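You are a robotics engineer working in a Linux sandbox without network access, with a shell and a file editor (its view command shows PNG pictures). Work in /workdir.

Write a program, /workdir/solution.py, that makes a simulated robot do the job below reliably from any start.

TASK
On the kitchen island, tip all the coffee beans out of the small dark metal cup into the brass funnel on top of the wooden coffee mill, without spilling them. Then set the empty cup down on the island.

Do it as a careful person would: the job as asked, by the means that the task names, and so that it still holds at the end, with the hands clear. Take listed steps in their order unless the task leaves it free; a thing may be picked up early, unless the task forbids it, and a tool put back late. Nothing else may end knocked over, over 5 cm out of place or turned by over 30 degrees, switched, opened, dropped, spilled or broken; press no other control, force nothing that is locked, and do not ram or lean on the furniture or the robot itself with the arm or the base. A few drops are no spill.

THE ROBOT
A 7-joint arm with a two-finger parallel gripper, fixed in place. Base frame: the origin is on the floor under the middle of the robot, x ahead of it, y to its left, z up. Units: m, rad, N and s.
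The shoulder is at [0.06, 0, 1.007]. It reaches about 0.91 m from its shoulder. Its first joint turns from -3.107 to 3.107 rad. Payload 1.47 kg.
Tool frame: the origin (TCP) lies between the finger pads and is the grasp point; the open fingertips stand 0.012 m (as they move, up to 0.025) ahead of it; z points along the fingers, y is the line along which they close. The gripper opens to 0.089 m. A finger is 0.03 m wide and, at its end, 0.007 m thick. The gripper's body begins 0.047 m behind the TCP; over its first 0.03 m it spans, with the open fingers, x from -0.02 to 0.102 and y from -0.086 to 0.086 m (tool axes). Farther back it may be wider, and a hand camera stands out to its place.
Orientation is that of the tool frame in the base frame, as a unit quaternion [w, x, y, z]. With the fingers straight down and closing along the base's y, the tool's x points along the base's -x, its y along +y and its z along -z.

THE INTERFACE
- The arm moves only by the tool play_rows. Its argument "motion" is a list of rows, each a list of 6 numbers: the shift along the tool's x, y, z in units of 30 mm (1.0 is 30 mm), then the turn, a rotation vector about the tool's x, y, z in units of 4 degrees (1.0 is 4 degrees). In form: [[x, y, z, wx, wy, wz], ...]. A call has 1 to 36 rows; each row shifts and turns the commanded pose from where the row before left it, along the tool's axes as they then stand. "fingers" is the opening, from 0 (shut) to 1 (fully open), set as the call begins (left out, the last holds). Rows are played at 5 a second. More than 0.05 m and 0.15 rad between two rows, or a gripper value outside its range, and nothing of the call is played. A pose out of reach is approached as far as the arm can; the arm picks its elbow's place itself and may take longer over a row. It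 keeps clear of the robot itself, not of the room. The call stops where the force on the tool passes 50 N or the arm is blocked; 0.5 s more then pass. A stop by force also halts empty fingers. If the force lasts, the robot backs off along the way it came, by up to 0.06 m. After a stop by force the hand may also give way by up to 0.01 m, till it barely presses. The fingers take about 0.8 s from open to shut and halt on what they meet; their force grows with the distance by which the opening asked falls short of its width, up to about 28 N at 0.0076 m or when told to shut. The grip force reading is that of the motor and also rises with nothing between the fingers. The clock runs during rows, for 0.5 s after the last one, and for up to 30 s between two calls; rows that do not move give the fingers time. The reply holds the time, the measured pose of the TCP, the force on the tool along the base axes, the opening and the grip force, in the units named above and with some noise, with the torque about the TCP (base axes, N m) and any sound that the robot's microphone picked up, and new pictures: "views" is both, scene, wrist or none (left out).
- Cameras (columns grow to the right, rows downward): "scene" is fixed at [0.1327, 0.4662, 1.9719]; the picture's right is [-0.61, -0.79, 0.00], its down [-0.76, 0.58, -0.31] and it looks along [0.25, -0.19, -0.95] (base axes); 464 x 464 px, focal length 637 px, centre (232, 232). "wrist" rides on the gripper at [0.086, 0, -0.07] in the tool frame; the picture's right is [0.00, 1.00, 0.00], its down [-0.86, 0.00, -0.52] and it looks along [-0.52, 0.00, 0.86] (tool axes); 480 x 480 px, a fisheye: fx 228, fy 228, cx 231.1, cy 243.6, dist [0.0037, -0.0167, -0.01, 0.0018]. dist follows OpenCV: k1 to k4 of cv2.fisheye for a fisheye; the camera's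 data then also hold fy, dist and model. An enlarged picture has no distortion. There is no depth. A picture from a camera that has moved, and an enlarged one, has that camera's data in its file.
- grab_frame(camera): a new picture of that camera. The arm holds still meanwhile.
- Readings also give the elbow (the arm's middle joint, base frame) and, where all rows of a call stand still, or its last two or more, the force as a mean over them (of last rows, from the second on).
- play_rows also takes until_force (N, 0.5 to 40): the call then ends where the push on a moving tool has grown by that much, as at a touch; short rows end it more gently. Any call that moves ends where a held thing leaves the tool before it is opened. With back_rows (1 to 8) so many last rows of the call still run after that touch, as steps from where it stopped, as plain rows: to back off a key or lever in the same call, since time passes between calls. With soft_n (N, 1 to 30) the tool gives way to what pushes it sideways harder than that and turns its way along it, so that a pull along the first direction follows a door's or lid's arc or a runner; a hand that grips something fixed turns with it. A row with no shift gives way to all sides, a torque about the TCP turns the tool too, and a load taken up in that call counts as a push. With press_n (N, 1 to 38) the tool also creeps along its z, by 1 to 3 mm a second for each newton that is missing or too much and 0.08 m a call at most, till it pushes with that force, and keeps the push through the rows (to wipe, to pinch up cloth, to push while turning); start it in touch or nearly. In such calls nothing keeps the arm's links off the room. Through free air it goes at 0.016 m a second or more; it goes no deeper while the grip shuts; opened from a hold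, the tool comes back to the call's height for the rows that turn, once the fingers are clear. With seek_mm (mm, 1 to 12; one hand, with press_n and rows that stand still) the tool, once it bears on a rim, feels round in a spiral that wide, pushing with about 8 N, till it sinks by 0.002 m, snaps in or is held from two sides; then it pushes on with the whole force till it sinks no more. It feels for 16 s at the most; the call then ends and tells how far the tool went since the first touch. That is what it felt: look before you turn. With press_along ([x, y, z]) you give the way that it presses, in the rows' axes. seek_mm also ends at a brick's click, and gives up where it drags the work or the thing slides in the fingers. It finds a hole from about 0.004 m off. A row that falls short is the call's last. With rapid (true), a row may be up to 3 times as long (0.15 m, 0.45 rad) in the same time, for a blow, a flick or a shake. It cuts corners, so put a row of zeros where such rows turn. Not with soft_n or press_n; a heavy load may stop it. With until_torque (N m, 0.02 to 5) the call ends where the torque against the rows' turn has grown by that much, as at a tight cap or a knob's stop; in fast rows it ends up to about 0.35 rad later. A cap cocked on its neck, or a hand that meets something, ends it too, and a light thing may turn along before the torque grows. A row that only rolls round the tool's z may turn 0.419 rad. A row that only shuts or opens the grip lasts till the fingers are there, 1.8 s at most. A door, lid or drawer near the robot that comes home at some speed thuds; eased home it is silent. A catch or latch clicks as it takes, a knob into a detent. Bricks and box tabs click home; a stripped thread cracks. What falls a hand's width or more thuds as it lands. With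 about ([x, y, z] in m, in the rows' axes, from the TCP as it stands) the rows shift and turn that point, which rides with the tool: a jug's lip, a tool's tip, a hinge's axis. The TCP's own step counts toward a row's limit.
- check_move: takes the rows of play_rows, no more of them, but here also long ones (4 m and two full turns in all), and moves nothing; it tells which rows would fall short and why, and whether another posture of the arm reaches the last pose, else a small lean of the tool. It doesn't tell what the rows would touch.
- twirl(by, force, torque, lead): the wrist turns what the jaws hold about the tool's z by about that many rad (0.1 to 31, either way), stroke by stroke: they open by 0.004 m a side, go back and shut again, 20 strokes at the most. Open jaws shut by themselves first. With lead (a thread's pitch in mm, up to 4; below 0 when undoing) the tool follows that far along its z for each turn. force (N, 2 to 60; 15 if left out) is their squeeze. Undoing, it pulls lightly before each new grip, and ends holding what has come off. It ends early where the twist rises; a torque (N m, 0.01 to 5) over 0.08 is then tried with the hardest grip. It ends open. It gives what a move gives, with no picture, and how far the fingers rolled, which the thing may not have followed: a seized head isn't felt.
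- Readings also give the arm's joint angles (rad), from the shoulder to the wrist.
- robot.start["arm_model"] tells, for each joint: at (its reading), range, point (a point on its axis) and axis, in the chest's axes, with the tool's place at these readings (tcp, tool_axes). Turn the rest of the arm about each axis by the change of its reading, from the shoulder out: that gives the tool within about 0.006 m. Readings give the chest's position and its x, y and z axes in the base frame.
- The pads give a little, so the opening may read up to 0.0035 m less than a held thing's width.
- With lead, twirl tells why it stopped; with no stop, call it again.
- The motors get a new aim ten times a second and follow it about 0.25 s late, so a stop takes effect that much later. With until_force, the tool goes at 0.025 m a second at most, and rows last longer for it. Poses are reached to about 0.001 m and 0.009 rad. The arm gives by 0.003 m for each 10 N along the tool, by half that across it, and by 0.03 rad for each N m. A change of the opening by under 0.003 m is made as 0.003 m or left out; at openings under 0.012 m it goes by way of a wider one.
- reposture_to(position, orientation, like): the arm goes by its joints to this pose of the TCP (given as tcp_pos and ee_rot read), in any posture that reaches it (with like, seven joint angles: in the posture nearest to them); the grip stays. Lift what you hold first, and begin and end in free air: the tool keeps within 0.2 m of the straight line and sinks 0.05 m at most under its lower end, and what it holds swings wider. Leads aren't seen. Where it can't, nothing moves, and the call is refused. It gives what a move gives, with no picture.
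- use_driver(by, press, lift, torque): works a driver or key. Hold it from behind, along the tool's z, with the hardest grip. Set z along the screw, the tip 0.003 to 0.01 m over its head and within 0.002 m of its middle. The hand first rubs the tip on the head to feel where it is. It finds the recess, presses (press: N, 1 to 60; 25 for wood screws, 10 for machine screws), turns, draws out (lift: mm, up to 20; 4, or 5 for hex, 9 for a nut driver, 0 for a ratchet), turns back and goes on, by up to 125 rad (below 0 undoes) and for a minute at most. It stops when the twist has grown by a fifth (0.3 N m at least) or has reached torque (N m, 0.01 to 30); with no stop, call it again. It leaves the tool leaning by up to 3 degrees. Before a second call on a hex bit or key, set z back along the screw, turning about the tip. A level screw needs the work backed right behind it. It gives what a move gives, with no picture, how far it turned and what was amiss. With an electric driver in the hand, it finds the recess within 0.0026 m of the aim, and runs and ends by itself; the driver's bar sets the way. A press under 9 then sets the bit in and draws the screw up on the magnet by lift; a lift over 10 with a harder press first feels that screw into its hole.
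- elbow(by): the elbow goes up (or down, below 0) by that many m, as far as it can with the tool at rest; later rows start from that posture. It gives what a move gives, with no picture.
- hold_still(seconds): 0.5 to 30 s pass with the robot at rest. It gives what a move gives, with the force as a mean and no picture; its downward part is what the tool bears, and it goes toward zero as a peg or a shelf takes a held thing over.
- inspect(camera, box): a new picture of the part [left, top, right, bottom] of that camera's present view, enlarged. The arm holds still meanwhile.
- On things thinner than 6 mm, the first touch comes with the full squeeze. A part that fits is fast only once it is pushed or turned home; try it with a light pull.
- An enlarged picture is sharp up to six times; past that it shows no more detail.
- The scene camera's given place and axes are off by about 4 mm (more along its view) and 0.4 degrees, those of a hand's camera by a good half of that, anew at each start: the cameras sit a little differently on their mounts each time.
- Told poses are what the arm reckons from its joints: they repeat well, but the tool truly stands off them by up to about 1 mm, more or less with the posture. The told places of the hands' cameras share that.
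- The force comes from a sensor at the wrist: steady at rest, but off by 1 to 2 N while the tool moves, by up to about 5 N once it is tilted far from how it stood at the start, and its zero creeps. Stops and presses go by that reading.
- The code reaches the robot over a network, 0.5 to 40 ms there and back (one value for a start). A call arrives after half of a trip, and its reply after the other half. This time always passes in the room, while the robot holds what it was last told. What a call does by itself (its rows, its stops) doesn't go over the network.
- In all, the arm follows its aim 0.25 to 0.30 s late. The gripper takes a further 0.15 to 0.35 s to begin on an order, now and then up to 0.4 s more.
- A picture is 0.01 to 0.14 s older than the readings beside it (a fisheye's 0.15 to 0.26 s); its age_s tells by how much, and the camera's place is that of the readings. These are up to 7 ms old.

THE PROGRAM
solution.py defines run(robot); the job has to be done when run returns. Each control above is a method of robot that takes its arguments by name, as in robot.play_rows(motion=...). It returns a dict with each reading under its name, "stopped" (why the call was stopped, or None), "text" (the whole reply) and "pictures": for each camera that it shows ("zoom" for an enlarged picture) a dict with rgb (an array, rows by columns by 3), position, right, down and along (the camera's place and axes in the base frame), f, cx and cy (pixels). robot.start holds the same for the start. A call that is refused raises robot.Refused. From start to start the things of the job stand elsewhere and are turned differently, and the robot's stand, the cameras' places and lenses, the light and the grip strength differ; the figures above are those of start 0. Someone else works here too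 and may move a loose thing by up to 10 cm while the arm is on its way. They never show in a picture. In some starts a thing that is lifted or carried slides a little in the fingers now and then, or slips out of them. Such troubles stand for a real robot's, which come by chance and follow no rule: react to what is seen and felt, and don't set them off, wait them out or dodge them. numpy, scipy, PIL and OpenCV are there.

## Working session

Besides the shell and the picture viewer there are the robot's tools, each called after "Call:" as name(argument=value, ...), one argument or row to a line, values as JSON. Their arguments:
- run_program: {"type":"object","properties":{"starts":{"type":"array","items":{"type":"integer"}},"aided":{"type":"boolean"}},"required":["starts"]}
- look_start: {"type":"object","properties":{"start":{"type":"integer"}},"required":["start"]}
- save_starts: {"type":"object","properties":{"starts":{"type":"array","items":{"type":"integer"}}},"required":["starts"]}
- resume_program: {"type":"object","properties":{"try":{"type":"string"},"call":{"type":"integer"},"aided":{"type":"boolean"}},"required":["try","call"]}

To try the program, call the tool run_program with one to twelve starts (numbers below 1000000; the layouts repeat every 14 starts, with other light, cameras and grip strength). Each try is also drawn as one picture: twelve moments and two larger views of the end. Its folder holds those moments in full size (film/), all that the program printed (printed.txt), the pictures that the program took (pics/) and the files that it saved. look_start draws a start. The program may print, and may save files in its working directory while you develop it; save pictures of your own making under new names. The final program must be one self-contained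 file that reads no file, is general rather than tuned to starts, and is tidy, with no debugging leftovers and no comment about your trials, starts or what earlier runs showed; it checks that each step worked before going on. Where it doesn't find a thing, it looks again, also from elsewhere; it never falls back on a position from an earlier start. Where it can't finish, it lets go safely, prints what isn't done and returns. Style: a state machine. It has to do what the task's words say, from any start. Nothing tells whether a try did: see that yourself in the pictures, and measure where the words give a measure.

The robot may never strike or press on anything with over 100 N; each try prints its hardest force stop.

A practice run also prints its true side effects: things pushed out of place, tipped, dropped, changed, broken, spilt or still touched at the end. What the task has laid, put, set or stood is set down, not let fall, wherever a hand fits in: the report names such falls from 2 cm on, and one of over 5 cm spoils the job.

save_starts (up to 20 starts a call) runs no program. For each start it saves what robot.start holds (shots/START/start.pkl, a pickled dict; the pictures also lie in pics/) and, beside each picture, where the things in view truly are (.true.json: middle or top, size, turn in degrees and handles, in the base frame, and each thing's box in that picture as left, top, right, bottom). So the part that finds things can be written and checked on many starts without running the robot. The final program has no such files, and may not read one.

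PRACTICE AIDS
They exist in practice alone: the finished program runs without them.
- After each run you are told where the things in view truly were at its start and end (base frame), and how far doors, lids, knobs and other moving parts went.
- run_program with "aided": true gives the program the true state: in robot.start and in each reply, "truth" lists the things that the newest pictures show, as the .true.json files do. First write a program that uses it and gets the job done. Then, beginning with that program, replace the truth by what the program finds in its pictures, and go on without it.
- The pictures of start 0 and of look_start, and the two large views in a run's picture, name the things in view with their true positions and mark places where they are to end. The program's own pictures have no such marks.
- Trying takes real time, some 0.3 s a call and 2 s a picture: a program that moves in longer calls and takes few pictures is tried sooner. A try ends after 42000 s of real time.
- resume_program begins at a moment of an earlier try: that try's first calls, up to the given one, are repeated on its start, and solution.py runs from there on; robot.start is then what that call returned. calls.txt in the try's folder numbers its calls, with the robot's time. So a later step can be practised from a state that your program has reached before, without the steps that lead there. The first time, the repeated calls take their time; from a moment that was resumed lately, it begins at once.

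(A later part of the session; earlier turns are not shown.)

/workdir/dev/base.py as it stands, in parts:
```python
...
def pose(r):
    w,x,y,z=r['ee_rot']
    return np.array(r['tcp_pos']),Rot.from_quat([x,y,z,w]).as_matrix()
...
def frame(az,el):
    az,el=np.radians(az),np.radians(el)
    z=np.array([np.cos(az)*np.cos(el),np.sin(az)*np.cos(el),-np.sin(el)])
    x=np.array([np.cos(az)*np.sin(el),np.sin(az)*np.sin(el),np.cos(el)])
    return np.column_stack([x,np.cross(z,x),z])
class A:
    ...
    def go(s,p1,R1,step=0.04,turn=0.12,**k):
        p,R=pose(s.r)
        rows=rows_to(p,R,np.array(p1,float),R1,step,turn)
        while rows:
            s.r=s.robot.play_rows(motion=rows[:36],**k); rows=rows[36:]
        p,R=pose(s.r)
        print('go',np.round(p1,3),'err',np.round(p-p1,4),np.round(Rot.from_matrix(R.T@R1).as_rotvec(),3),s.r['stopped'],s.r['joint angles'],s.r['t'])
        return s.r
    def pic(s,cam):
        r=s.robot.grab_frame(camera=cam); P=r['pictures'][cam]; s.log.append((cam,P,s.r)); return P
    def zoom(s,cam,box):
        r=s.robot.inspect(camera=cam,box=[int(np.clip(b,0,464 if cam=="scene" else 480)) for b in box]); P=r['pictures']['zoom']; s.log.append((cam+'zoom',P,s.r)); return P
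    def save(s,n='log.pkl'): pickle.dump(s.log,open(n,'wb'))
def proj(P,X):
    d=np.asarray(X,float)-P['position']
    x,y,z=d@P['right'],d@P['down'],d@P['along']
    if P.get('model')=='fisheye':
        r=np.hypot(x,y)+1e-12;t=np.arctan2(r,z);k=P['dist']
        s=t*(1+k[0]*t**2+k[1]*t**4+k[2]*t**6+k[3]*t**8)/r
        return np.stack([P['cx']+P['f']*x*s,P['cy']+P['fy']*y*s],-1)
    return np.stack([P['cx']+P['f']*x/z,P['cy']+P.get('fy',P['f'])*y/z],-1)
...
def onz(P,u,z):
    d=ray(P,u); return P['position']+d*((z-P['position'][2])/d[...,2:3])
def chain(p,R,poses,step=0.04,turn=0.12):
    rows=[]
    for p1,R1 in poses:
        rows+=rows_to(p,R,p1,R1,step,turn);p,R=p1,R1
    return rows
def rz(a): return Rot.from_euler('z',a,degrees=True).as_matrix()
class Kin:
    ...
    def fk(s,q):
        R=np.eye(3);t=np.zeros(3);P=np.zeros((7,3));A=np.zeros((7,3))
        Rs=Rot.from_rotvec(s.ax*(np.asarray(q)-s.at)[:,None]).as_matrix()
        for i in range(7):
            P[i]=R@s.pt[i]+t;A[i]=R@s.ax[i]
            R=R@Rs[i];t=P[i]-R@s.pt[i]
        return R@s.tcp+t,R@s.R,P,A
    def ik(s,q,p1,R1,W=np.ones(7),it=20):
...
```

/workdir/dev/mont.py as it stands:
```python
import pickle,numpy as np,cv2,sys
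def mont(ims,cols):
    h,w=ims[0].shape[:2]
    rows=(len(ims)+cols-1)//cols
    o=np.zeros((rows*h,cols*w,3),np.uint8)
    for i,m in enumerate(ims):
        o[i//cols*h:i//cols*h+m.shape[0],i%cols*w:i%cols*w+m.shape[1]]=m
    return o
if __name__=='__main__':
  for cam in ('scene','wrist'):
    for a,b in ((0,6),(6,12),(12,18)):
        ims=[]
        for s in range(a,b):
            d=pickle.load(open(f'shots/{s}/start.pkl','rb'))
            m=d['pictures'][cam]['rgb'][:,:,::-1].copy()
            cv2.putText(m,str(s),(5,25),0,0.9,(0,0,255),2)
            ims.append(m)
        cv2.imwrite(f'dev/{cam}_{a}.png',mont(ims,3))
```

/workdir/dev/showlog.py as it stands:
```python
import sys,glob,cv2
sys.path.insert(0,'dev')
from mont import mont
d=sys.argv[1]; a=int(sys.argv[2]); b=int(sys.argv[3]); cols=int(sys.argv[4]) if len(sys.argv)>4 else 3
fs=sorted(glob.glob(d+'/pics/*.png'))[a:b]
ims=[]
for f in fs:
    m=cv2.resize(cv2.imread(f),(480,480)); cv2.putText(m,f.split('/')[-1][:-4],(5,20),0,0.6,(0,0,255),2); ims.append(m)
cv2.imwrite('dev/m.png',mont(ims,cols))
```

Call:
run_program(
  starts=[2],
  aided=true,
)

```text
start 2: the program ran to its end; ended at 102 s after 75 calls; force stops 2, the hardest at 148 N; side effects: none; picture: runs/009_start2/film.png
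truly, at the start (base frame, m): bean cup middle [0.552, 0.206, 0.93], turned -55.0 degrees; coffee mill middle [0.573, 0.041, 0.998], turned 53.0 degrees
truly, at the end (base frame, m): bean cup middle [0.552, 0.206, 0.93], turned -55.0 degrees; coffee mill middle [0.655, 0.074, 0.998], turned 53.0 degrees; mill crank middle [0.712, 0.149, 1.053], turned to 0.1 degrees (shut 0.0, open 360.0); gas cylinder middle [0.755, 0.218, 1.047], turned -135.0 degrees; mill drawer middle [0.672, 0.061, 0.931], slid to 0.0002 (shut 0.0, open 0.075); sponge middle [0.46, 0.177, 0.916]; soda maker middle [0.813, 0.276, 1.137], turned -135.0 degrees; rice jar middle [0.608, 0.353, 0.955], turned -135.0 degrees; strawberry middle [0.381, 0.298, 0.919], turned 65.0 degrees; berry punnet middle [0.364, 0.315, 0.91], turned -135.0 degrees; strawberry middle [0.37, 0.351, 0.919], turned 45.0 degrees; strawberry middle [0.329, 0.308, 0.919], turned 55.0 degrees; small bowl middle [0.495, 0.445, 0.926], turned -135.0 degrees
truly, parts that move: mill drawer slides from 0 (shut) to 75 (open) mm: 0 at the start, 0 to 0.2 on the way, 0.2 at the end; mill crank turns from 0 (shut) to 360 (open) degrees: -0 at the start, -0 to 0.1 on the way, 0.1 at the end; soda maker head slides from 0 (shut) to 131 (open) mm: 0.5 at the start, 0.5 to 0.5 on the way, 0.5 at the end; kitchen scale tare button slides from 0 (shut) to 2 (open) mm: -0 at the start, -0 to -0 on the way, -0 at the end
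 -0.796] 62.6
70 [0.3, -0.2, 0.5] []
go [0.611 0.044 1.135] err [-0.0006 -0.0001 -0.0006] [ 0.002  0.003 -0.005] None [-1.114, -0.661, 1.065, 2.248, 1.482, 0.456, -1.049] 66.6
80 [0.2, 0.0, 0.1] []
go [0.606 0.044 1.136] err [0.0007 0.0004 0.0004] [-0.001 -0.     0.   ] None [-1.079, -0.672, 1.072, 2.285, 1.96, 0.377, -1.478] 70.5
90 [0.4, -0.1, 0.4] []
go [0.601 0.043 1.14 ] err [-0.0009  0.0003  0.0002] [-0.003 -0.009 -0.001] None [-1.143, -0.833, 1.089, 2.367, 2.402, 0.527, -1.77] 74.5
100 [0.2, 0.3, 0.4] []
go [0.595 0.043 1.142] err [0.0008 0.0006 0.0002] [0.001 0.002 0.003] None [-1.196, -0.96, 1.127, 2.447, 2.709, 0.674, -1.925] 78.5
110 [0.3, -0.1, 0.5] []
go [0.59  0.042 1.143] err [-0.0006 -0.0005 -0.0011] [ 0.002  0.002 -0.003] None [-1.232, -1.061, 1.196, 2.536, 3.014, 0.831, -2.046] 82.5
120 [0.5, -0.1, 0.4] []
go [0.584 0.042 1.143] err [-0.0005  0.001   0.0105] [ 0.012  0.124 -0.013] stopped in row 9: the arm was blocked (forearm on something outside); the commanded pose is now the measured one [-1.503, -1.951, 1.286, 2.566, 3.047, 0.915, -1.129] 86.5
130 [0.3, 0.0, 0.6] []
go [0.606 0.044 1.136] err [ 0.0001  0.0002 -0.0003] [ 0.001  0.001 -0.001] None [-1.581, -1.553, 1.037, 2.393, 2.159, 1.189, -1.012] 89.7
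go [0.618 0.045 1.137] err [0.0006 0.0009 0.0007] [ 0.003 -0.     0.002] None [-1.813, -1.307, 0.951, 1.957, 1.58, 1.536, -0.801] 91.3
go [0.623 0.045 1.149] err [-0.0002 -0.0006 -0.0005] [-0.005  0.002 -0.002] None [-2.217, -1.031, 1.131, 1.234, 1.248, 1.972, -0.583] 92.8
go [0.619 0.045 1.161] err [ 0.0009 -0.0006 -0.006 ] [-0.002 -0.259  0.001] None [-2.824, -0.909, 1.484, 0.368, 1.349, 2.299, -0.243] 94.2
go [0.552 0.206 1.195] err [ 0.0642 -0.1566 -0.0391] [-0.071 -0.249 -0.301] None [-2.815, -0.908, 1.485, 0.367, 1.346, 2.309, -0.243] 95.3
go [0.552 0.206 0.965] err [ 0.0525 -0.1316  0.1576] [-0.056 -0.208 -0.25 ] stopped in row 3: the force on the tool passed its limit at 90 N (the readings are from after the stop); the commanded pose is now the measured one [-2.463, -0.998, 1.318, 0.799, 1.201, 2.25, -0.466] 96.5
go [0.552 0.206 0.935] err [ 0.0521 -0.1302  0.1871] [-0.056 -0.201 -0.242] stopped in row 2: the force on the tool changed by as much as was asked; the commanded pose now lies on the row's line, as far along as the tool got [-2.47, -0.997, 1.328, 0.787, 1.197, 2.255, -0.466] 98.4
go [0.552 0.206 1.145] err [ 0.0282 -0.0715 -0.0129] [-0.025 -0.109 -0.135] None [-2.646, -0.944, 1.503, 0.367, 1.283, 2.403, -0.274] 101.6
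```

```bash
cd /workdir; head -c 2200 runs/009_start2/printed.txt; python3 dev/showlog.py runs/009_start2 2 22 5; python3 -c "
import cv2;m=cv2.imread('/workdir/dev/m.png');cv2.imwrite('/workdir/dev/m.png',cv2.resize(m,None,fx=.7,fy=.7,interpolation=cv2.INTER_AREA))"
```

```text
[-150.88719883   79.75794639   33.64378146 -189.97502535  -22.81730565
  -70.95444308 -166.32126695]
go [0.552 0.206 1.195] err [-0.4203  0.0451 -0.0175] [-1.138  0.588 -1.977] None [-1.267, -1.538, 0.033, 2.456, 1.342, 2.861, 1.911] 42.0
go [0.571 0.214 1.001] err [-0.4367  0.0372  0.175 ] [-1.132  0.582 -1.96 ] None [-1.262, -1.534, 0.047, 2.457, 1.344, 2.854, 1.887] 43.3
go [0.552 0.206 0.945] err [-0.4178  0.0452  0.2314] [-1.132  0.582 -1.96 ] None [-1.262, -1.534, 0.047, 2.457, 1.344, 2.854, 1.887] 44.8
0.0 20.8 [-0.1, 0.4, 0.2]
go [0.552 0.206 1.195] err [-0.0897  0.0089 -0.004 ] [-0.236  0.127 -0.423] None [-2.569, -0.78, 1.864, 0.384, 1.264, 2.649, 0.414] 51.4
0.0 21.1 [-0.1, 0.5, 0.1]
[-0.1, 0.3, 0.1]
would fall short: row 1, 2 (row 1: the arm is stretched; short by 0.221 m and 0.209 rad; another posture of the arm reaches the last pose)
go [0.619 0.045 1.161] err [-0.1505  0.1612  0.0285] [-0.108  0.128 -0.123] None [-2.656, -0.766, 2.121, 0.323, 1.098, 2.616, 0.44] 54.2
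go [0.622 0.045 1.153] err [-0.0005 -0.001  -0.0008] [ 0.002  0.006 -0.004] None [-2.457, -0.719, 1.789, 0.878, 0.763, 1.957, -0.335] 57.1
go [0.622 0.045 1.145] err [-0.      0.0004 -0.0002] [-0.001 -0.005 -0.003] None [-1.765, -0.579, 1.393, 1.58, 0.723, 1.339, -0.436] 58.7
go [0.618 0.045 1.137] err [0.0003 0.0003 0.0002] [-0.001  0.003  0.001] None [-1.37, -0.661, 1.126, 1.995, 0.981, 0.89, -0.635] 60.3
go [0.615 0.044 1.136] err [ 0.0004 -0.0002  0.0001] [0.003 0.001 0.003] None [-1.227, -0.677, 1.075, 2.149, 1.182, 0.661, -0.796] 62.6
70 [0.3, -0.2, 0.5] []
go [0.611 0.044 1.135] err [-0.0006 -0.0001 -0.0006] [ 0.002  0.003 -0.005] None [-1.114, -0.661, 1.065, 2.248, 1.482, 0.456, -1.049] 66.6
80 [0.2, 0.0, 0.1] []
go [0.606 0.044 1.136] err [0.0007 0.0004 0.0004] [-0.001 -0.     0.   ] None [-1.079, -0.672, 1.072, 2.285, 1.96, 0.377, -1.478] 70.5
90 [0.4, -0.1, 0.4] []
go [0.601 0.043 1.14 ] err [-0.0009  0.0003  0.0002] [-0.003 -0.009 -0.001] None [-1.143, -0.833, 1.089, 2.367, 2.402, 0.527, -1.77] 74.5
100 [0.2, 0.3, 0.4] []
go [0.595 0.043 1.142] err [0.0008 0.0006 0.0002] [0.001 0.002 0.003] None [-1.196, -0.96, 1.127, 2.447, 2.709, 0.674, -1.925] 78.5
110 [0.3, -0.1, 0.5] 
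```

View /workdir/dev/m.png

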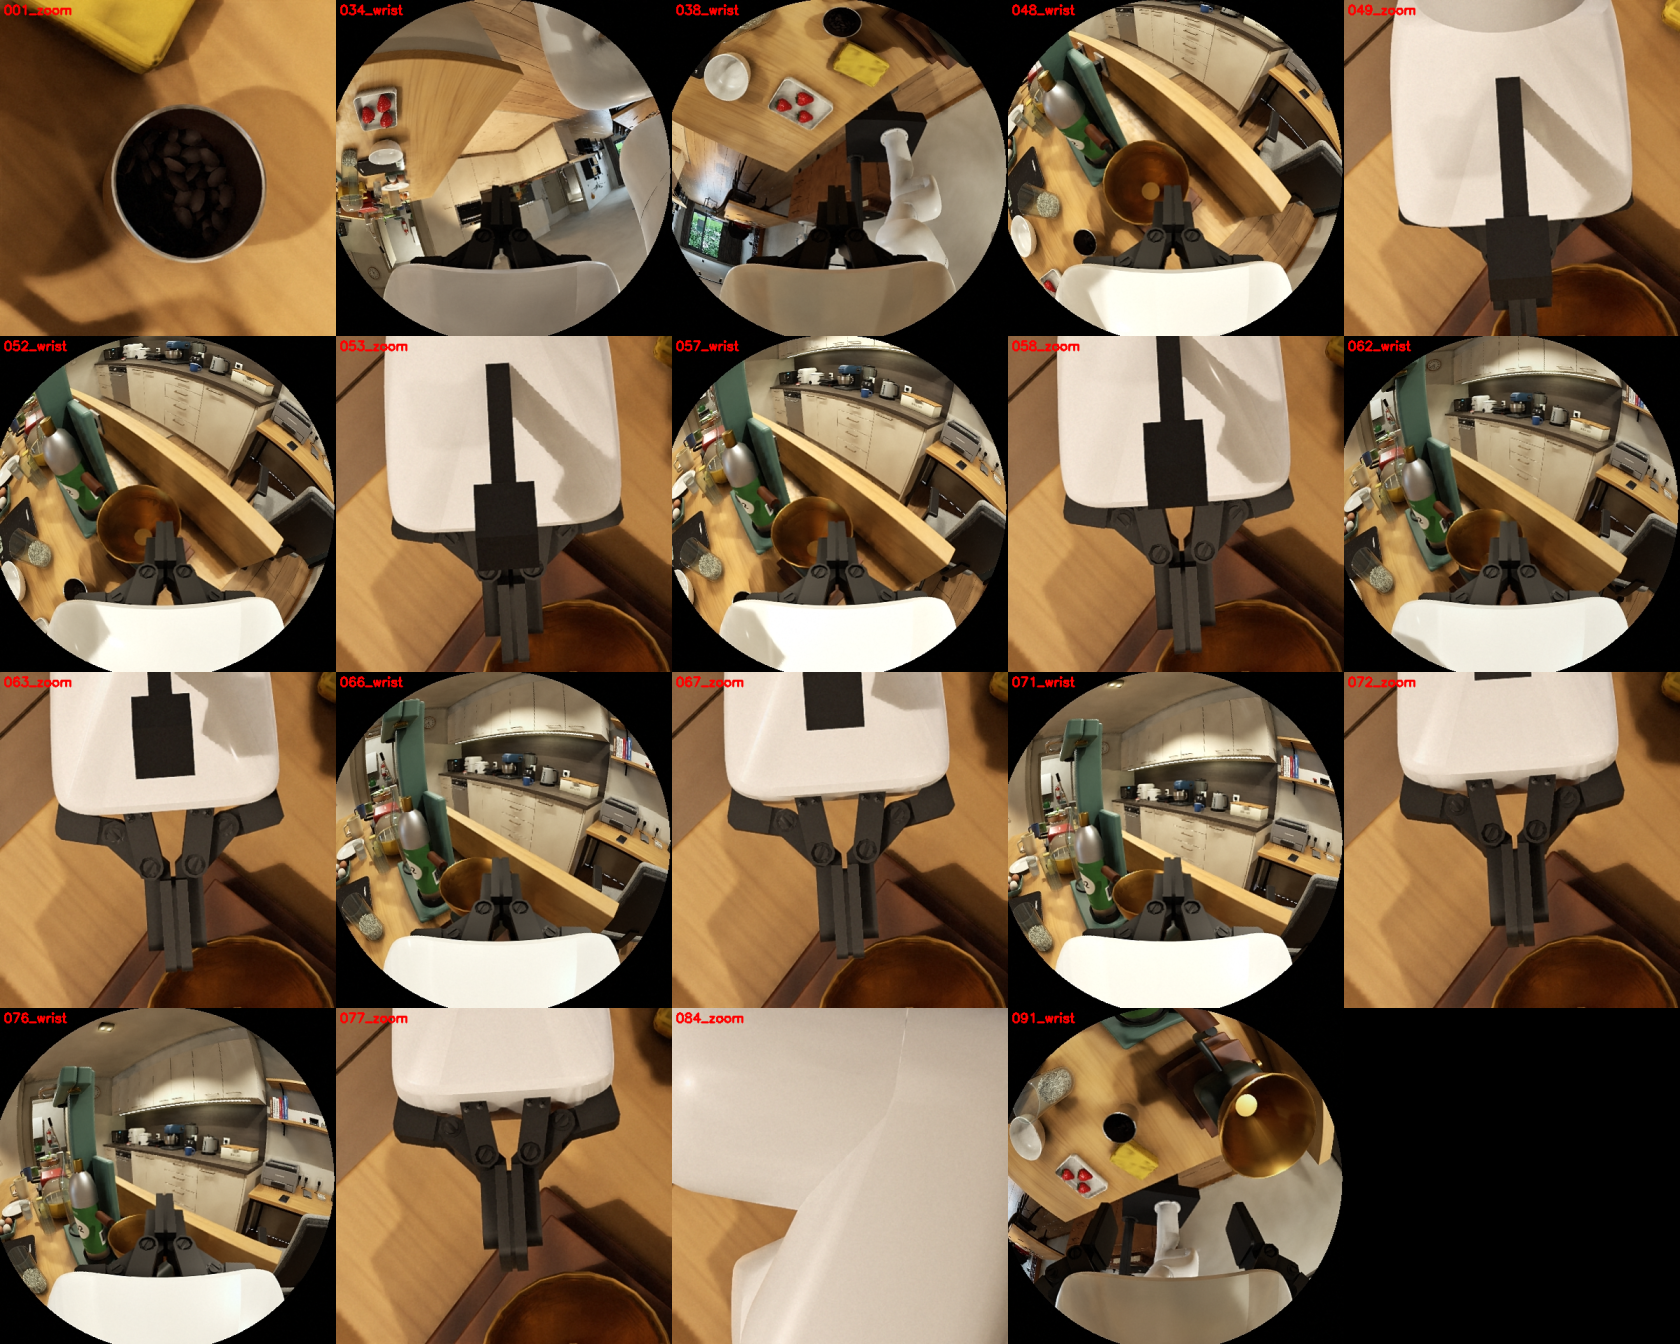

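View /workdir/runs/009_start2/film.png

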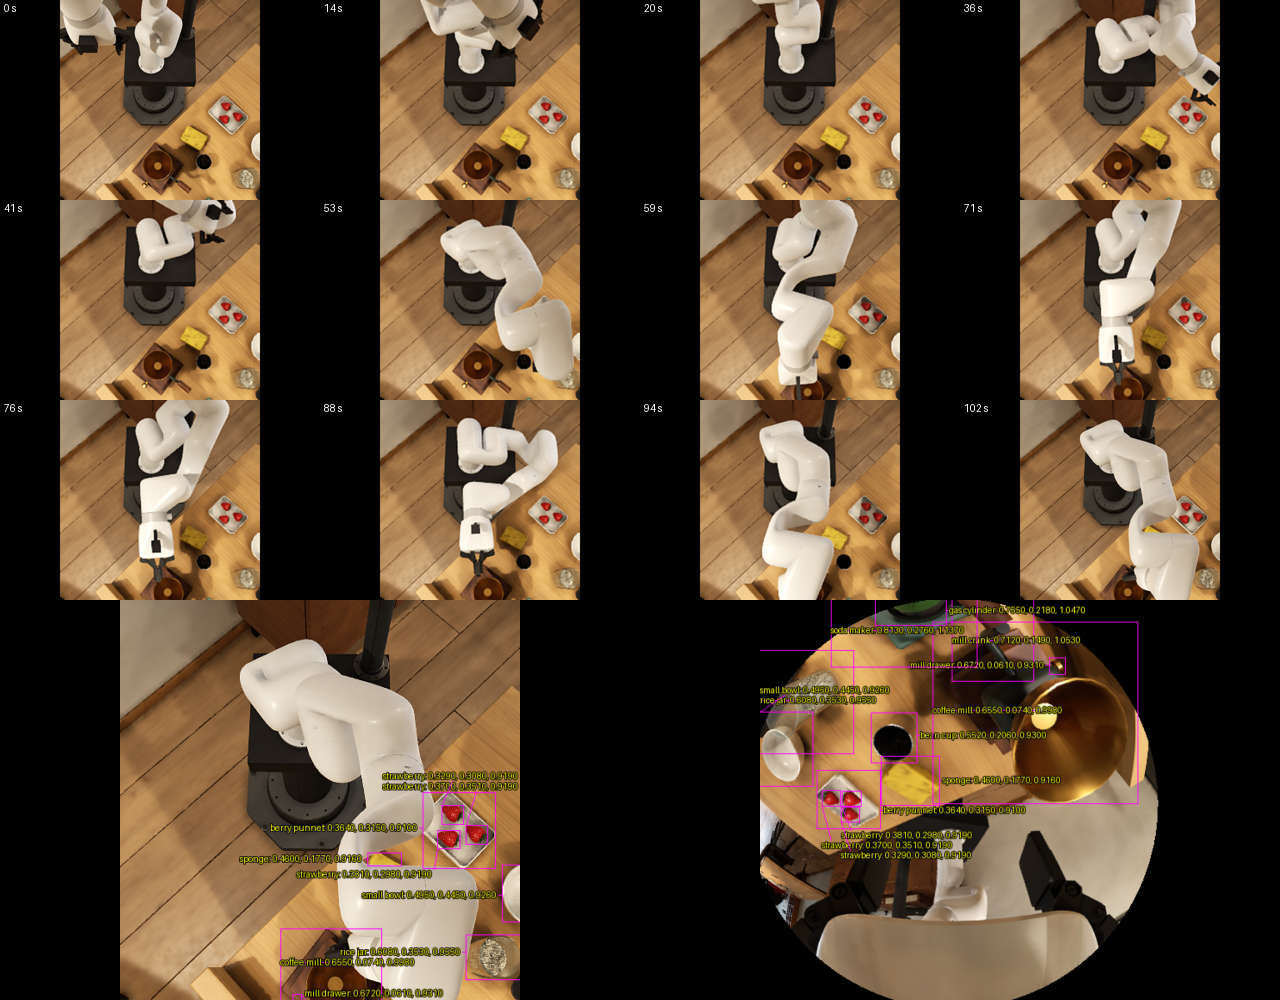

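```bash
cd /workdir; cat >> dev/base.py <<'E'
def pour_R(A,e,th,ph):
    e,th,ph=np.radians([e,th,ph])
    u=np.array([-np.sin(th)*np.cos(ph),-np.sin(th)*np.sin(ph),np.cos(th)])
    ut=frame(0,np.degrees(e)).T@u
    al=np.degrees(np.arcsin(-ut[2]));rho=np.degrees(np.arctan2(-ut[1],ut[0]))
    return frame(A,al)@rz(rho)
def play(a,poses,**k):
    kw={x:k.pop(x) for x in ('step','turn') if x in k}
    rows=chain(*pose(a.r),poses,**kw)
    while rows:
        a.r=a.robot.play_rows(motion=rows[:36],**k);rows=rows[36:]
        if a.r['stopped'] or 'short' in a.r['text']: print(a.r['text']);raise SystemExit
def to_pose(a,K,p,R,az):
    q=np.array([np.radians(az),0.0,0,1.9,0,0.5,0]);p0,R0=K.fk(q)[:2]
    rv=Rot.from_matrix(R0.T@R).as_rotvec()
    for f in np.linspace(0,1,20): q=K.ik(q,p0+f*(p-p0),R0@Rot.from_rotvec(rv*f).as_matrix())
    print('target q',q.round(2));assert np.abs(q).max()<3.1
    q0=np.array(a.r['joint angles'])
    play(a,[K.fk(q0+(q-q0)*f)[:2] for f in np.linspace(0,1,30)[1:]])
    a.go(p,R)
E
cat > dev/ex3.py <<'E'
def run(robot):
    a=A(robot);K=Kin(robot.start)
    T={t['name']:t for t in robot.start['truth']}
    def upd():
        for t in a.log[-1][2]['truth']: T[t['name']]=t
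        return np.array(T['bean cup']['centre']),np.array(T['coffee mill']['centre'])
    S=robot.start['pictures']['scene']
    cup=np.array(T['bean cup']['centre'])
    u=proj(S,cup); a.zoom('scene',[u[0]-39,u[1]-39,u[0]+39,u[1]+39])
    az=np.degrees(np.arctan2(cup[1],cup[0]-0.06))
    e=45;hg=0.04
    Rg=frame(az,e)
    G=np.array([cup[0],cup[1],0.9+hg])
    to_pose(a,K,G+[0,0,0.25],Rg,az)
    a.r=robot.elbow(by=0.2);print(a.r['text'])
    a.go(G-0.07*Rg[:,2],Rg,fingers=0.9)
    a.pic('wrist');cup,mill=upd();G=np.array([cup[0],cup[1],0.9+hg])
    a.go(G,Rg,step=0.01,until_force=8)
    a.r=robot.play_rows(motion=[[0]*6]*2,fingers=0);print(a.r['grip_width'],a.r['finger_force'],a.r['force'])
    a.pic('wrist')
    a.go(G+[0,0,0.25],Rg,step=0.02);print(a.r['grip_width'],a.r['finger_force'],a.r['force'])
    a.r=robot.hold_still(seconds=1);print(a.r['force'])
    paz=np.degrees(np.arctan2(mill[1],mill[0]-0.06))
    ax=Rg.T@[0,0,1.]
    def at(th):
        R=pour_R(paz,e,max(th,0.01),SG*np.interp(th,[0,80,130],[80,45,30]))
        c=R@ax;d=np.array([c[0],c[1],0]);d/=np.linalg.norm(d)
        dn=c*c[2]-[0,0,1];dn/=np.linalg.norm(dn)
        h=np.interp(th,[0,60,85,130],[0.085,0.024,0.012,0.014])
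        L=np.array([mill[0],mill[1],1.096+h])-0.018*d
        return L-(0.06-hg)*c-0.028*dn,R
    SG=1
    a.go(*at(0),step=0.02,turn=0.08)
    a.pic('wrist');cup,mill=upd()
    print(robot.check_move(motion=chain(*pose(a.r),[at(t) for t in range(0,131,10)],1,1))['text'])
    play(a,[at(t) for t in range(0,61,5)],step=0.02,turn=0.08)
    u=proj(S,[mill[0],mill[1],1.096])
    for th in range(70,131,10):
        play(a,[at(t) for t in np.arange(th-9,th+.1,1)])
        a.r=robot.hold_still(seconds=1);print(th,a.r['force'],a.r['joint angles'],set(a.r)-set(robot.start))
        a.pic('wrist')
        a.zoom('scene',[u[0]-50,u[1]-50,u[0]+50,u[1]+50])
    play(a,[at(t) for t in range(130,-1,-5)])
    a.go(G+[0,0,0.25],Rg)
    a.zoom('scene',[u[0]-50,u[1]-50,u[0]+50,u[1]+50])
    a.pic('wrist')
    a.go(G+[0,0,0.02],Rg)
    a.go(G-[0,0,0.01],Rg,step=0.005,until_force=3)
    a.r=robot.play_rows(motion=[[0]*6]*2,fingers=0.9)
    a.go(G-0.1*Rg[:,2],Rg)
    a.save()
E
cat dev/base.py dev/ex3.py > solution.py
cat > dev/showlog.py <<'E'
import sys,glob,cv2
sys.path.insert(0,'dev')
from mont import mont
d=sys.argv[1]; a=int(sys.argv[2]); b=int(sys.argv[3]); cols=int(sys.argv[4]); S=int(sys.argv[5]) if len(sys.argv)>5 else 330
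fs=sorted(glob.glob(d+'/pics/*.png'))[a:b or None]
ims=[]
for f in fs:
    m=cv2.resize(cv2.imread(f),(S,S),interpolation=cv2.INTER_AREA); cv2.putText(m,f.split('/')[-1][:-4],(5,15),0,0.5,(0,0,255),1); ims.append(m)
cv2.imwrite('dev/m.png',mont(ims,cols))
E
```

```text
(no output)
```

Call:
run_program(
  starts=[6],
  aided=true,
)

```text
start 6: the program ran to its end; ended at 76 s after 52 calls; force stops 0; side effects: none; picture: runs/010_start6/film.png
truly, at the start (base frame, m): bean cup middle [0.2, 0.532, 0.93], turned 96.0 degrees; coffee mill middle [0.403, 0.433, 0.998], turned -25.0 degrees; strawberry middle [0.015, 0.4, 0.919], turned 100.0 degrees; strawberry middle [0.059, 0.43, 0.919], turned 110.0 degrees
truly, at the end (base frame, m): bean cup middle [0.199, 0.531, 0.93], turned 97.0 degrees; coffee mill middle [0.403, 0.433, 0.998], turned -25.0 degrees; sponge middle [0.2, 0.4, 0.916]; strawberry middle [0.059, 0.43, 0.919], turned 110.0 degrees; rice jar middle [0.18, 0.63, 0.955], turned -90.0 degrees; berry punnet middle [0.035, 0.43, 0.91], turned -90.0 degrees; strawberry middle [0.013, 0.46, 0.919], turned 90.0 degrees; strawberry middle [0.015, 0.4, 0.919], turned 100.0 degrees; small bowl middle [0.035, 0.615, 0.926], turned -90.0 degrees; mill drawer middle [0.394, 0.414, 0.931], slid to 0.0 (shut 0.0, open 0.075); gas cylinder middle [0.38, 0.638, 1.047], turned -90.0 degrees; mill crank middle [0.488, 0.394, 1.053], turned to -0.0 degrees (shut 0.0, open 360.0); kitchen scale tare button middle [-0.001, 0.725, 0.919], slid to -0.0 (shut 0.0, open 0.002); soda maker middle [0.38, 0.72, 1.137], turned -90.0 degrees; kitchen scale middle [0.085, 0.78, 0.909], turned -90.0 degrees; soda bottle middle [0.38, 0.795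, 1.047], turned -90.0 degrees
truly, parts that move: soda maker head slides from 0 (shut) to 131 (open) mm: 0.5 at the start, 0.5 to 0.5 on the way, 0.5 at the end; mill drawer slides from 0 (shut) to 75 (open) mm: 0 at the start, 0 to 0 on the way, 0 at the end; mill crank turns from 0 (shut) to 360 (open) degrees: -0 at the start, -0 to -0 on the way, -0 at the end; fizz key slides from 0 (shut) to 3 (open) mm: -0 at the start, -0 to -0 on the way, -0 at the end; kitchen scale tare button slides from 0 (shut) to 2 (open) mm: -0 at the start, -0 to -0 on the way, -0 at the end
arget q [ 1.31 -0.28 -0.    2.05  0.    0.58 -0.  ]
go [0.2   0.532 1.19 ] err [-0.0004  0.0001 -0.0008] [ 0.002  0.001 -0.003] None [0.426, 1.613, 2.531, 1.955, -1.963, 1.995, 0.723] 7.9
t: 9.6
tcp_pos: [0.2009, 0.5317, 1.19]
ee_rot: [-0.23, 0.732, 0.565, 0.304]
force: [1.4, -1.7, 0.8]
torque: [0.1, 0.16, 0.19]
grip_width: 0.0888
finger_force: 0.1
joint angles: [-0.354, 0.782, 2.133, 1.957, -1.114, 1.011, 0.688]
elbow: [0.2511, -0.023, 1.2341]
chest position: [0.0, -0.0, 1.0069]
chest axes: [[1.0, 0.0, 0.0], [0.0, 1.0, 0.0], [0.0, 0.0, 1.0]]
go [0.187 0.484 0.989] err [-0.0019  0.0009 -0.0009] [ 0.002 -0.004 -0.001] None [-0.536, 0.829, 1.915, 2.468, -1.593, 0.637, 1.096] 11.3
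go [0.2   0.532 0.94 ] err [ 0.0002  0.0008 -0.0008] [-0.006 -0.003  0.003] None [-0.241, 0.798, 1.592, 2.316, -1.784, 0.567, 1.215] 14.6
0.0548 27.7 [1.2, -1.7, 1.2]
go [0.2   0.532 1.19 ] err [0.0005 0.     0.0009] [-0.004  0.006 -0.004] None [-0.349, 0.789, 2.131, 1.953, -1.108, 1.012, 0.689] 19.5
0.0548 26.6 [1.1, -1.6, 0.1]
[1.0, -1.5, 0.0]
go [0.434 0.399 1.161] err [0.0006 0.0003 0.0004] [-0.002  0.002 -0.002] None [-0.77, 0.977, 2.117, 2.03, -1.258, 1.063, 0.677] 24.4
every row is in reach
70 [1.1, -1.5, -0.5] [-0.6, 1.079, 2.012, 2.004, -1.478, 1.065, -1.066] {'mean force'}
80 [0.3, -1.5, 0.7] [-0.616, 1.094, 2.009, 2.059, -1.578, 1.011, -1.218] {'mean force'}
90 [0.6, -2.1, -0.4] [-0.66, 1.105, 1.995, 2.131, -1.717, 0.913, -1.297] {'mean force'}
100 [0.9, -2.0, -0.3] [-0.695, 1.124, 1.984, 2.199, -1.895, 0.834, -1.319] {'mean force'}
110 [0.7, -2.4, -0.3] [-0.731, 1.133, 1.965, 2.26, -2.124, 0.768, -1.276] {'mean force'}
120 [0.6, -2.3, 0.0] [-0.745, 1.171, 1.944, 2.316, -2.384, 0.756, -1.223] {'mean force'}
130 [0.8, -2.7, -0.1] [-0.754, 1.222, 1.913, 2.375, -2.667, 0.775, -1.147] {'mean force'}
go [0.2   0.532 1.19 ] err [ 0.0005 -0.0008 -0.0008] [ 0.005 -0.003  0.003] None [-0.37, 0.775, 2.136, 1.969, -1.11, 0.993, 0.691] 70.0
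go [0.2   0.532 0.96 ] err [-0.0016  0.0008 -0.0005] [-0.007 -0.001  0.003] None [-0.281, 0.735, 1.642, 2.311, -1.677, 0.534, 1.162] 71.9
go [0.2   0.532 0.93 ] err [-0.0005 -0.0005  0.0092] [-0.001 -0.002 -0.003] stopped in row 6: the force on the tool changed by as much as was asked; the commanded pose now lies on the row's line, as far along as the tool got [-0.244, 0.738, 1.58, 2.318, -1.77, 0.522, 1.244] 73.6
go [0.182 0.464 1.011] err [-0.0003  0.0004 -0.    ] [0.004 0.001 0.001] None [-0.682, 0.827, 2.061, 2.519, -1.461, 0.637, 1.012] 76.3
```

```bash
cd /workdir; python3 dev/showlog.py runs/010_start6 2 0 5 320
```

```text
(no output)
```

View /workdir/dev/m.png

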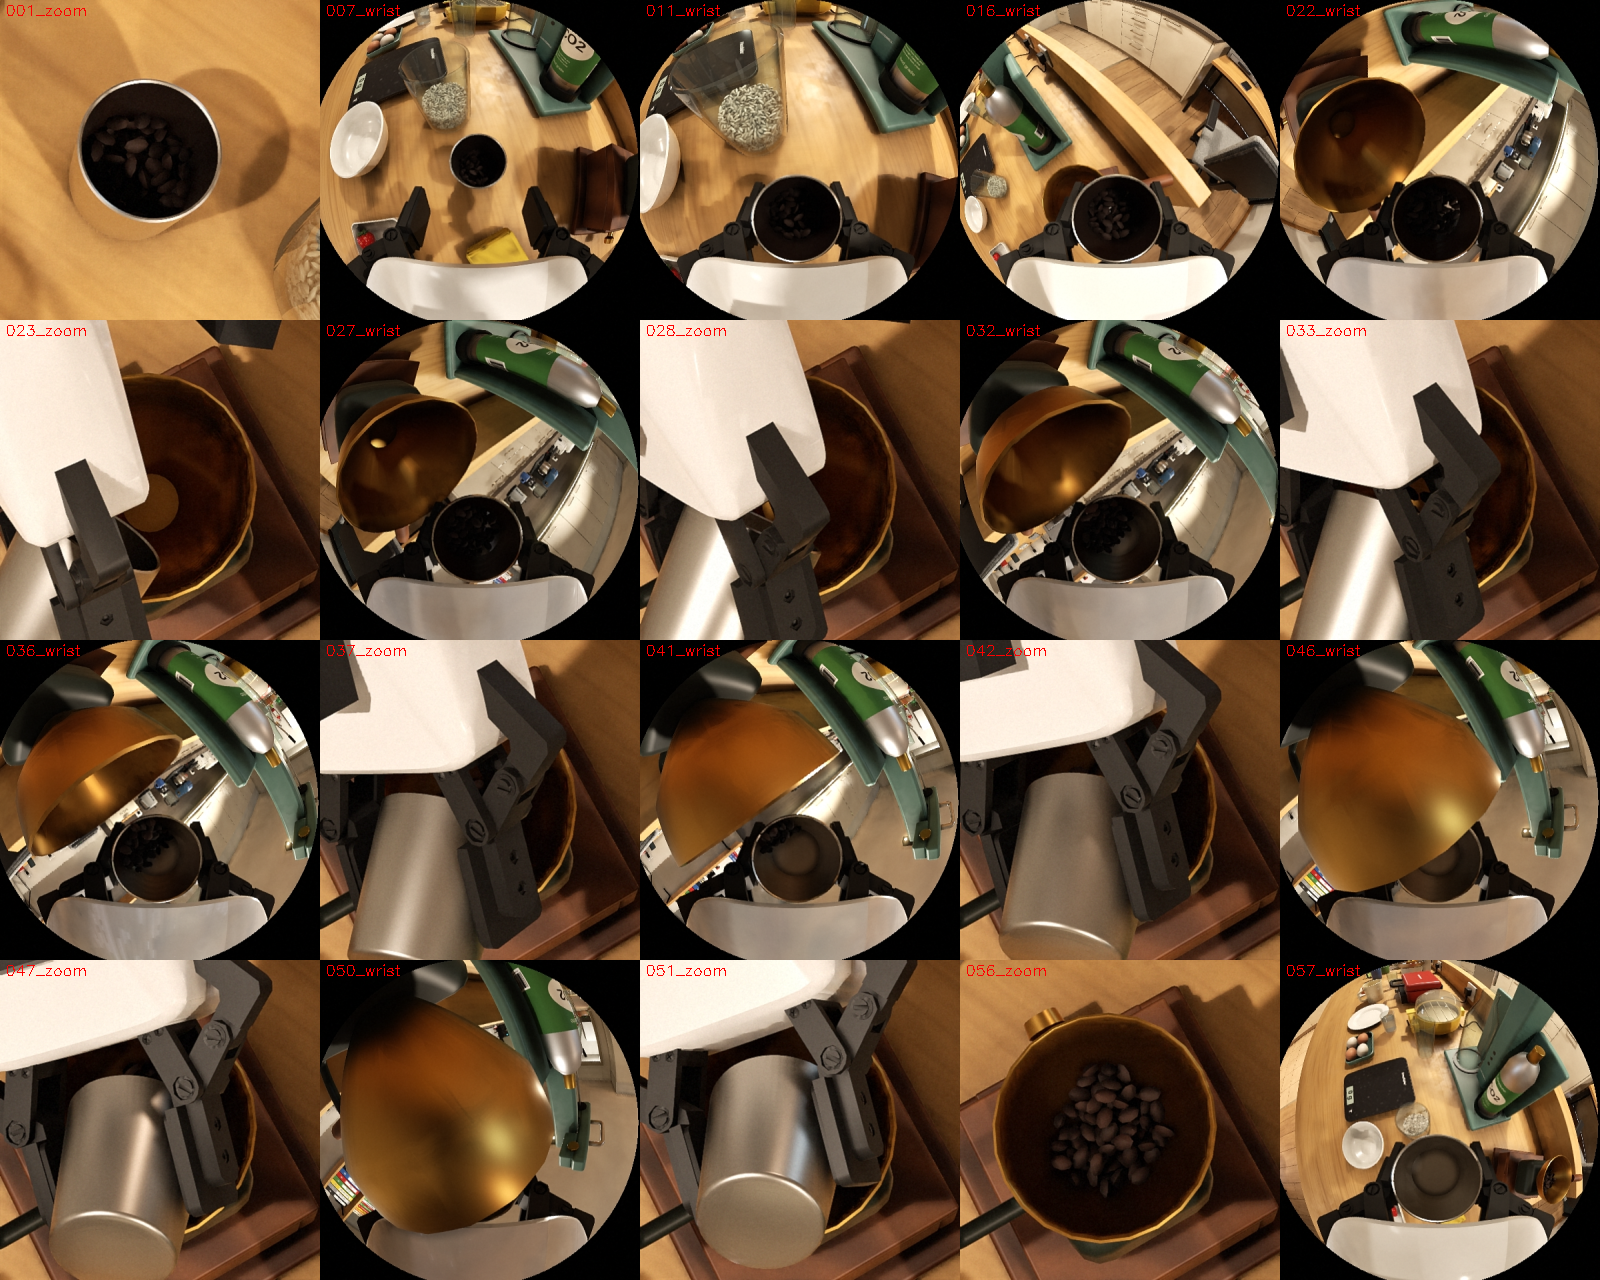

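```bash
cd /workdir; cat > dev/k2.py <<'E'
import sys;sys.path.insert(0,'dev')
from base import *
np.set_printoptions(precision=2,suppress=True)
st=pickle.load(open('shots/6/start.pkl','rb'));K=Kin(st)
q0=np.array(st['joint angles']);q1=np.array([1.31,-.28,0,2.05,0,.58,0]);print(q0)
q=q0
for f in np.linspace(0,1,30)[1:]:
    q=K.ik(q,*K.fk(q0+(q1-q0)*f)[:2])
print(q)
for s in range(20): print(s,np.array(pickle.load(open(f'shots/{s}/start.pkl','rb'))['joint angles']))
E
python3 dev/k2.py; head -5 runs/010_start6/calls.txt; python3 -c "
import cv2,glob,sys
sys.path.insert(0,'dev')
from mont import mont
cv2.imwrite('dev/m.png',mont([cv2.imread(f) for f in sorted(glob.glob('runs/010_start6/film/*'))[:3]],3))"
```

```text
[ 0.59  0.4   2.    0.75 -0.61  2.47 -1.02]
[-0.37  0.78  2.14  1.96 -1.11  0.99  0.69]
0 [ 0.72  0.11 -0.05  0.66  0.01  2.37 -2.48]
1 [ 1.51 -0.34 -0.65  1.03 -0.29  2.36 -2.46]
2 [-0.69 -0.22  0.18  1.05  0.06  2.31  2.66]
3 [ 0.92 -0.65 -0.44  1.74 -0.29  1.99 -2.7 ]
4 [ 1.09 -0.23 -0.36  1.04 -0.11  2.32 -2.48]
5 [ 0.97 -0.14  0.1   0.97  0.02  2.31 -2.06]
6 [ 0.59  0.4   2.    0.75 -0.61  2.47 -1.02]
7 [ 1.47 -0.05  0.06  0.87  0.    2.32 -1.62]
8 [ 1.38 -0.07  0.05  0.89  0.    2.32 -1.71]
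9 [ 1.18 -0.36 -0.65  1.04 -0.31  2.37 -2.8 ]
10 [ 0.93 -0.65 -0.43  1.74 -0.28  1.98 -2.68]
11 [ 1.44 -0.05  0.06  0.88  0.    2.32 -1.64]
12 [ 0.91 -0.66 -0.46  1.74 -0.3   2.   -2.73]
13 [ 0.72  0.14  0.1   0.62 -0.02  2.39 -2.34]
14 [ 1.29 -0.09  0.05  0.92  0.01  2.32 -1.8 ]
15 [-0.73 -0.22  0.2   1.04  0.06  2.31  2.65]
16 [-0.47 -0.2  -0.14  1.02 -0.04  2.31  2.5 ]
17 [ 0.47  0.1   0.16  0.68 -0.02  2.37 -2.53]
18 [ 1.32 -0.3  -0.58  1.04 -0.23  2.34 -2.54]
19 [ 1.7  -0.47 -0.71  1.01 -0.47  2.44 -2.47]
1 0.0 s inspect
2 7.2 s play_rows
3 7.9 s play_rows
4 9.6 s elbow
5 11.3 s play_rows
```

View /workdir/dev/m.png

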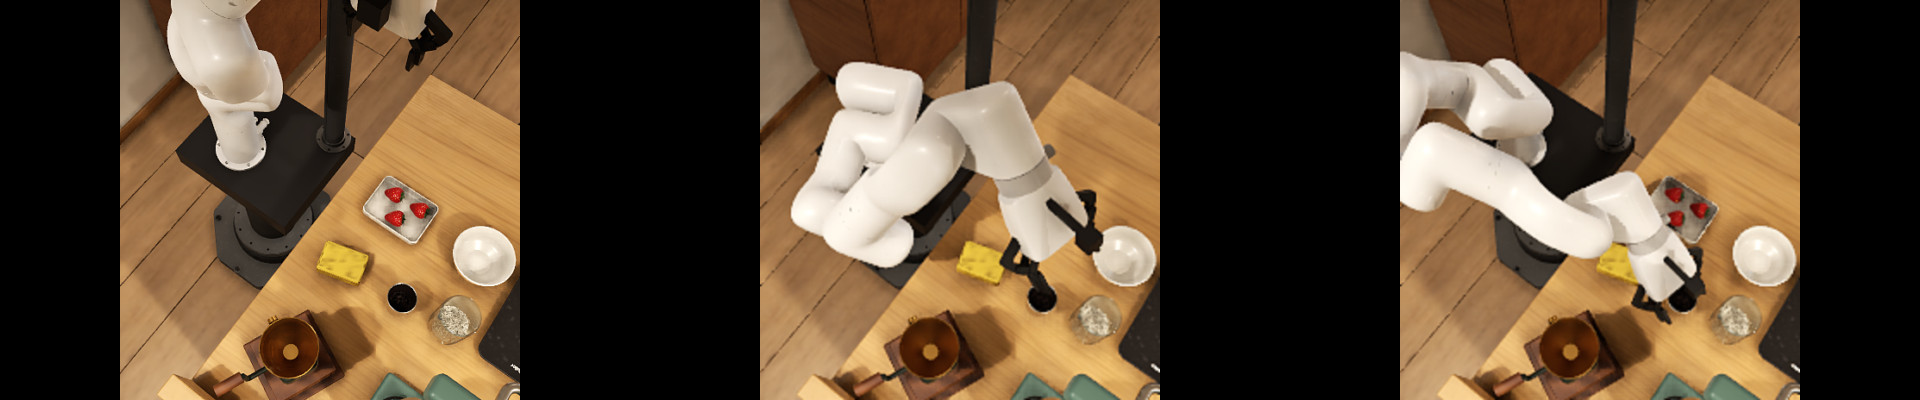

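```bash
cd /workdir; python3 - <<'E'
import sys;sys.path.insert(0,'dev')
from base import *
for s,u in ((6,(250,160)),(1,(152,85)),(4,(171,83)),(2,(297,76)),(3,(355,408)),(8,(407,212))):
    P=pickle.load(open(f'shots/{s}/start.pkl','rb'))['pictures']['scene'];print(s,onz(P,np.array(u),0.74))
E
cat > dev/ex4.py <<'E'
def run(robot):
    a=A(robot);K=Kin(robot.start)
    T={t['name']:t for t in robot.start['truth']}
    S=robot.start['pictures']['scene']
    cup=np.array(T['bean cup']['centre']);mill=np.array(T['coffee mill']['centre'])
    m=0.6*cup+0.4*mill;psi=np.degrees(np.arctan2(m[1],m[0]-0.06))
    def vp(az,r,z,e): return np.array([0.06+r*np.cos(np.radians(az)),r*np.sin(np.radians(az)),z]),frame(az,e)
    p,R=vp(psi+24,0.38,1.30,45)
    q=np.array([np.radians(psi+24),-0.4,0,1.9,0,0.8,0]);q=K.ik(q,p,R)
    o=Rot.from_matrix(R).as_quat()
    try:
        a.r=robot.reposture_to(position=list(p),orientation=[o[3],*o[:3]],like=list(q));print('reposture',q.round(2),a.r['joint angles'],a.r['t'])
    except robot.Refused as e:
        print('refused',e);to_pose(a,K,p,R,psi+24)
    for k,(r,z,azs) in enumerate(((0.38,1.30,(24,12,0,-12,-24)),(0.45,1.27,(-24,-12,0,12,24)))):
        for az in azs:
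            play(a,[vp(psi+az,r,z,45)]);a.r=robot.play_rows(motion=[[0]*6],views='wrist');a.log.append(('wrist',a.r['pictures']['wrist'],a.r))
            for t in a.r['truth']: T[t['name']]=t
    print(a.r['joint angles'])
    a.log.append(('start',S,robot.start));a.log.append(('truth',T,None))
    a.save()
E
cat dev/base.py dev/ex4.py > solution.py
```

```text
6 [-0.09676313  0.16579824  0.74      ]
1 [-0.1077415   0.17453282  0.74      ]
4 [-0.1063564   0.16727821  0.74      ]
2 [-0.09241073  0.18290783  0.74      ]
3 [-0.09526671  0.16631995  0.74      ]
8 [-0.10368467  0.16632648  0.74      ]
```

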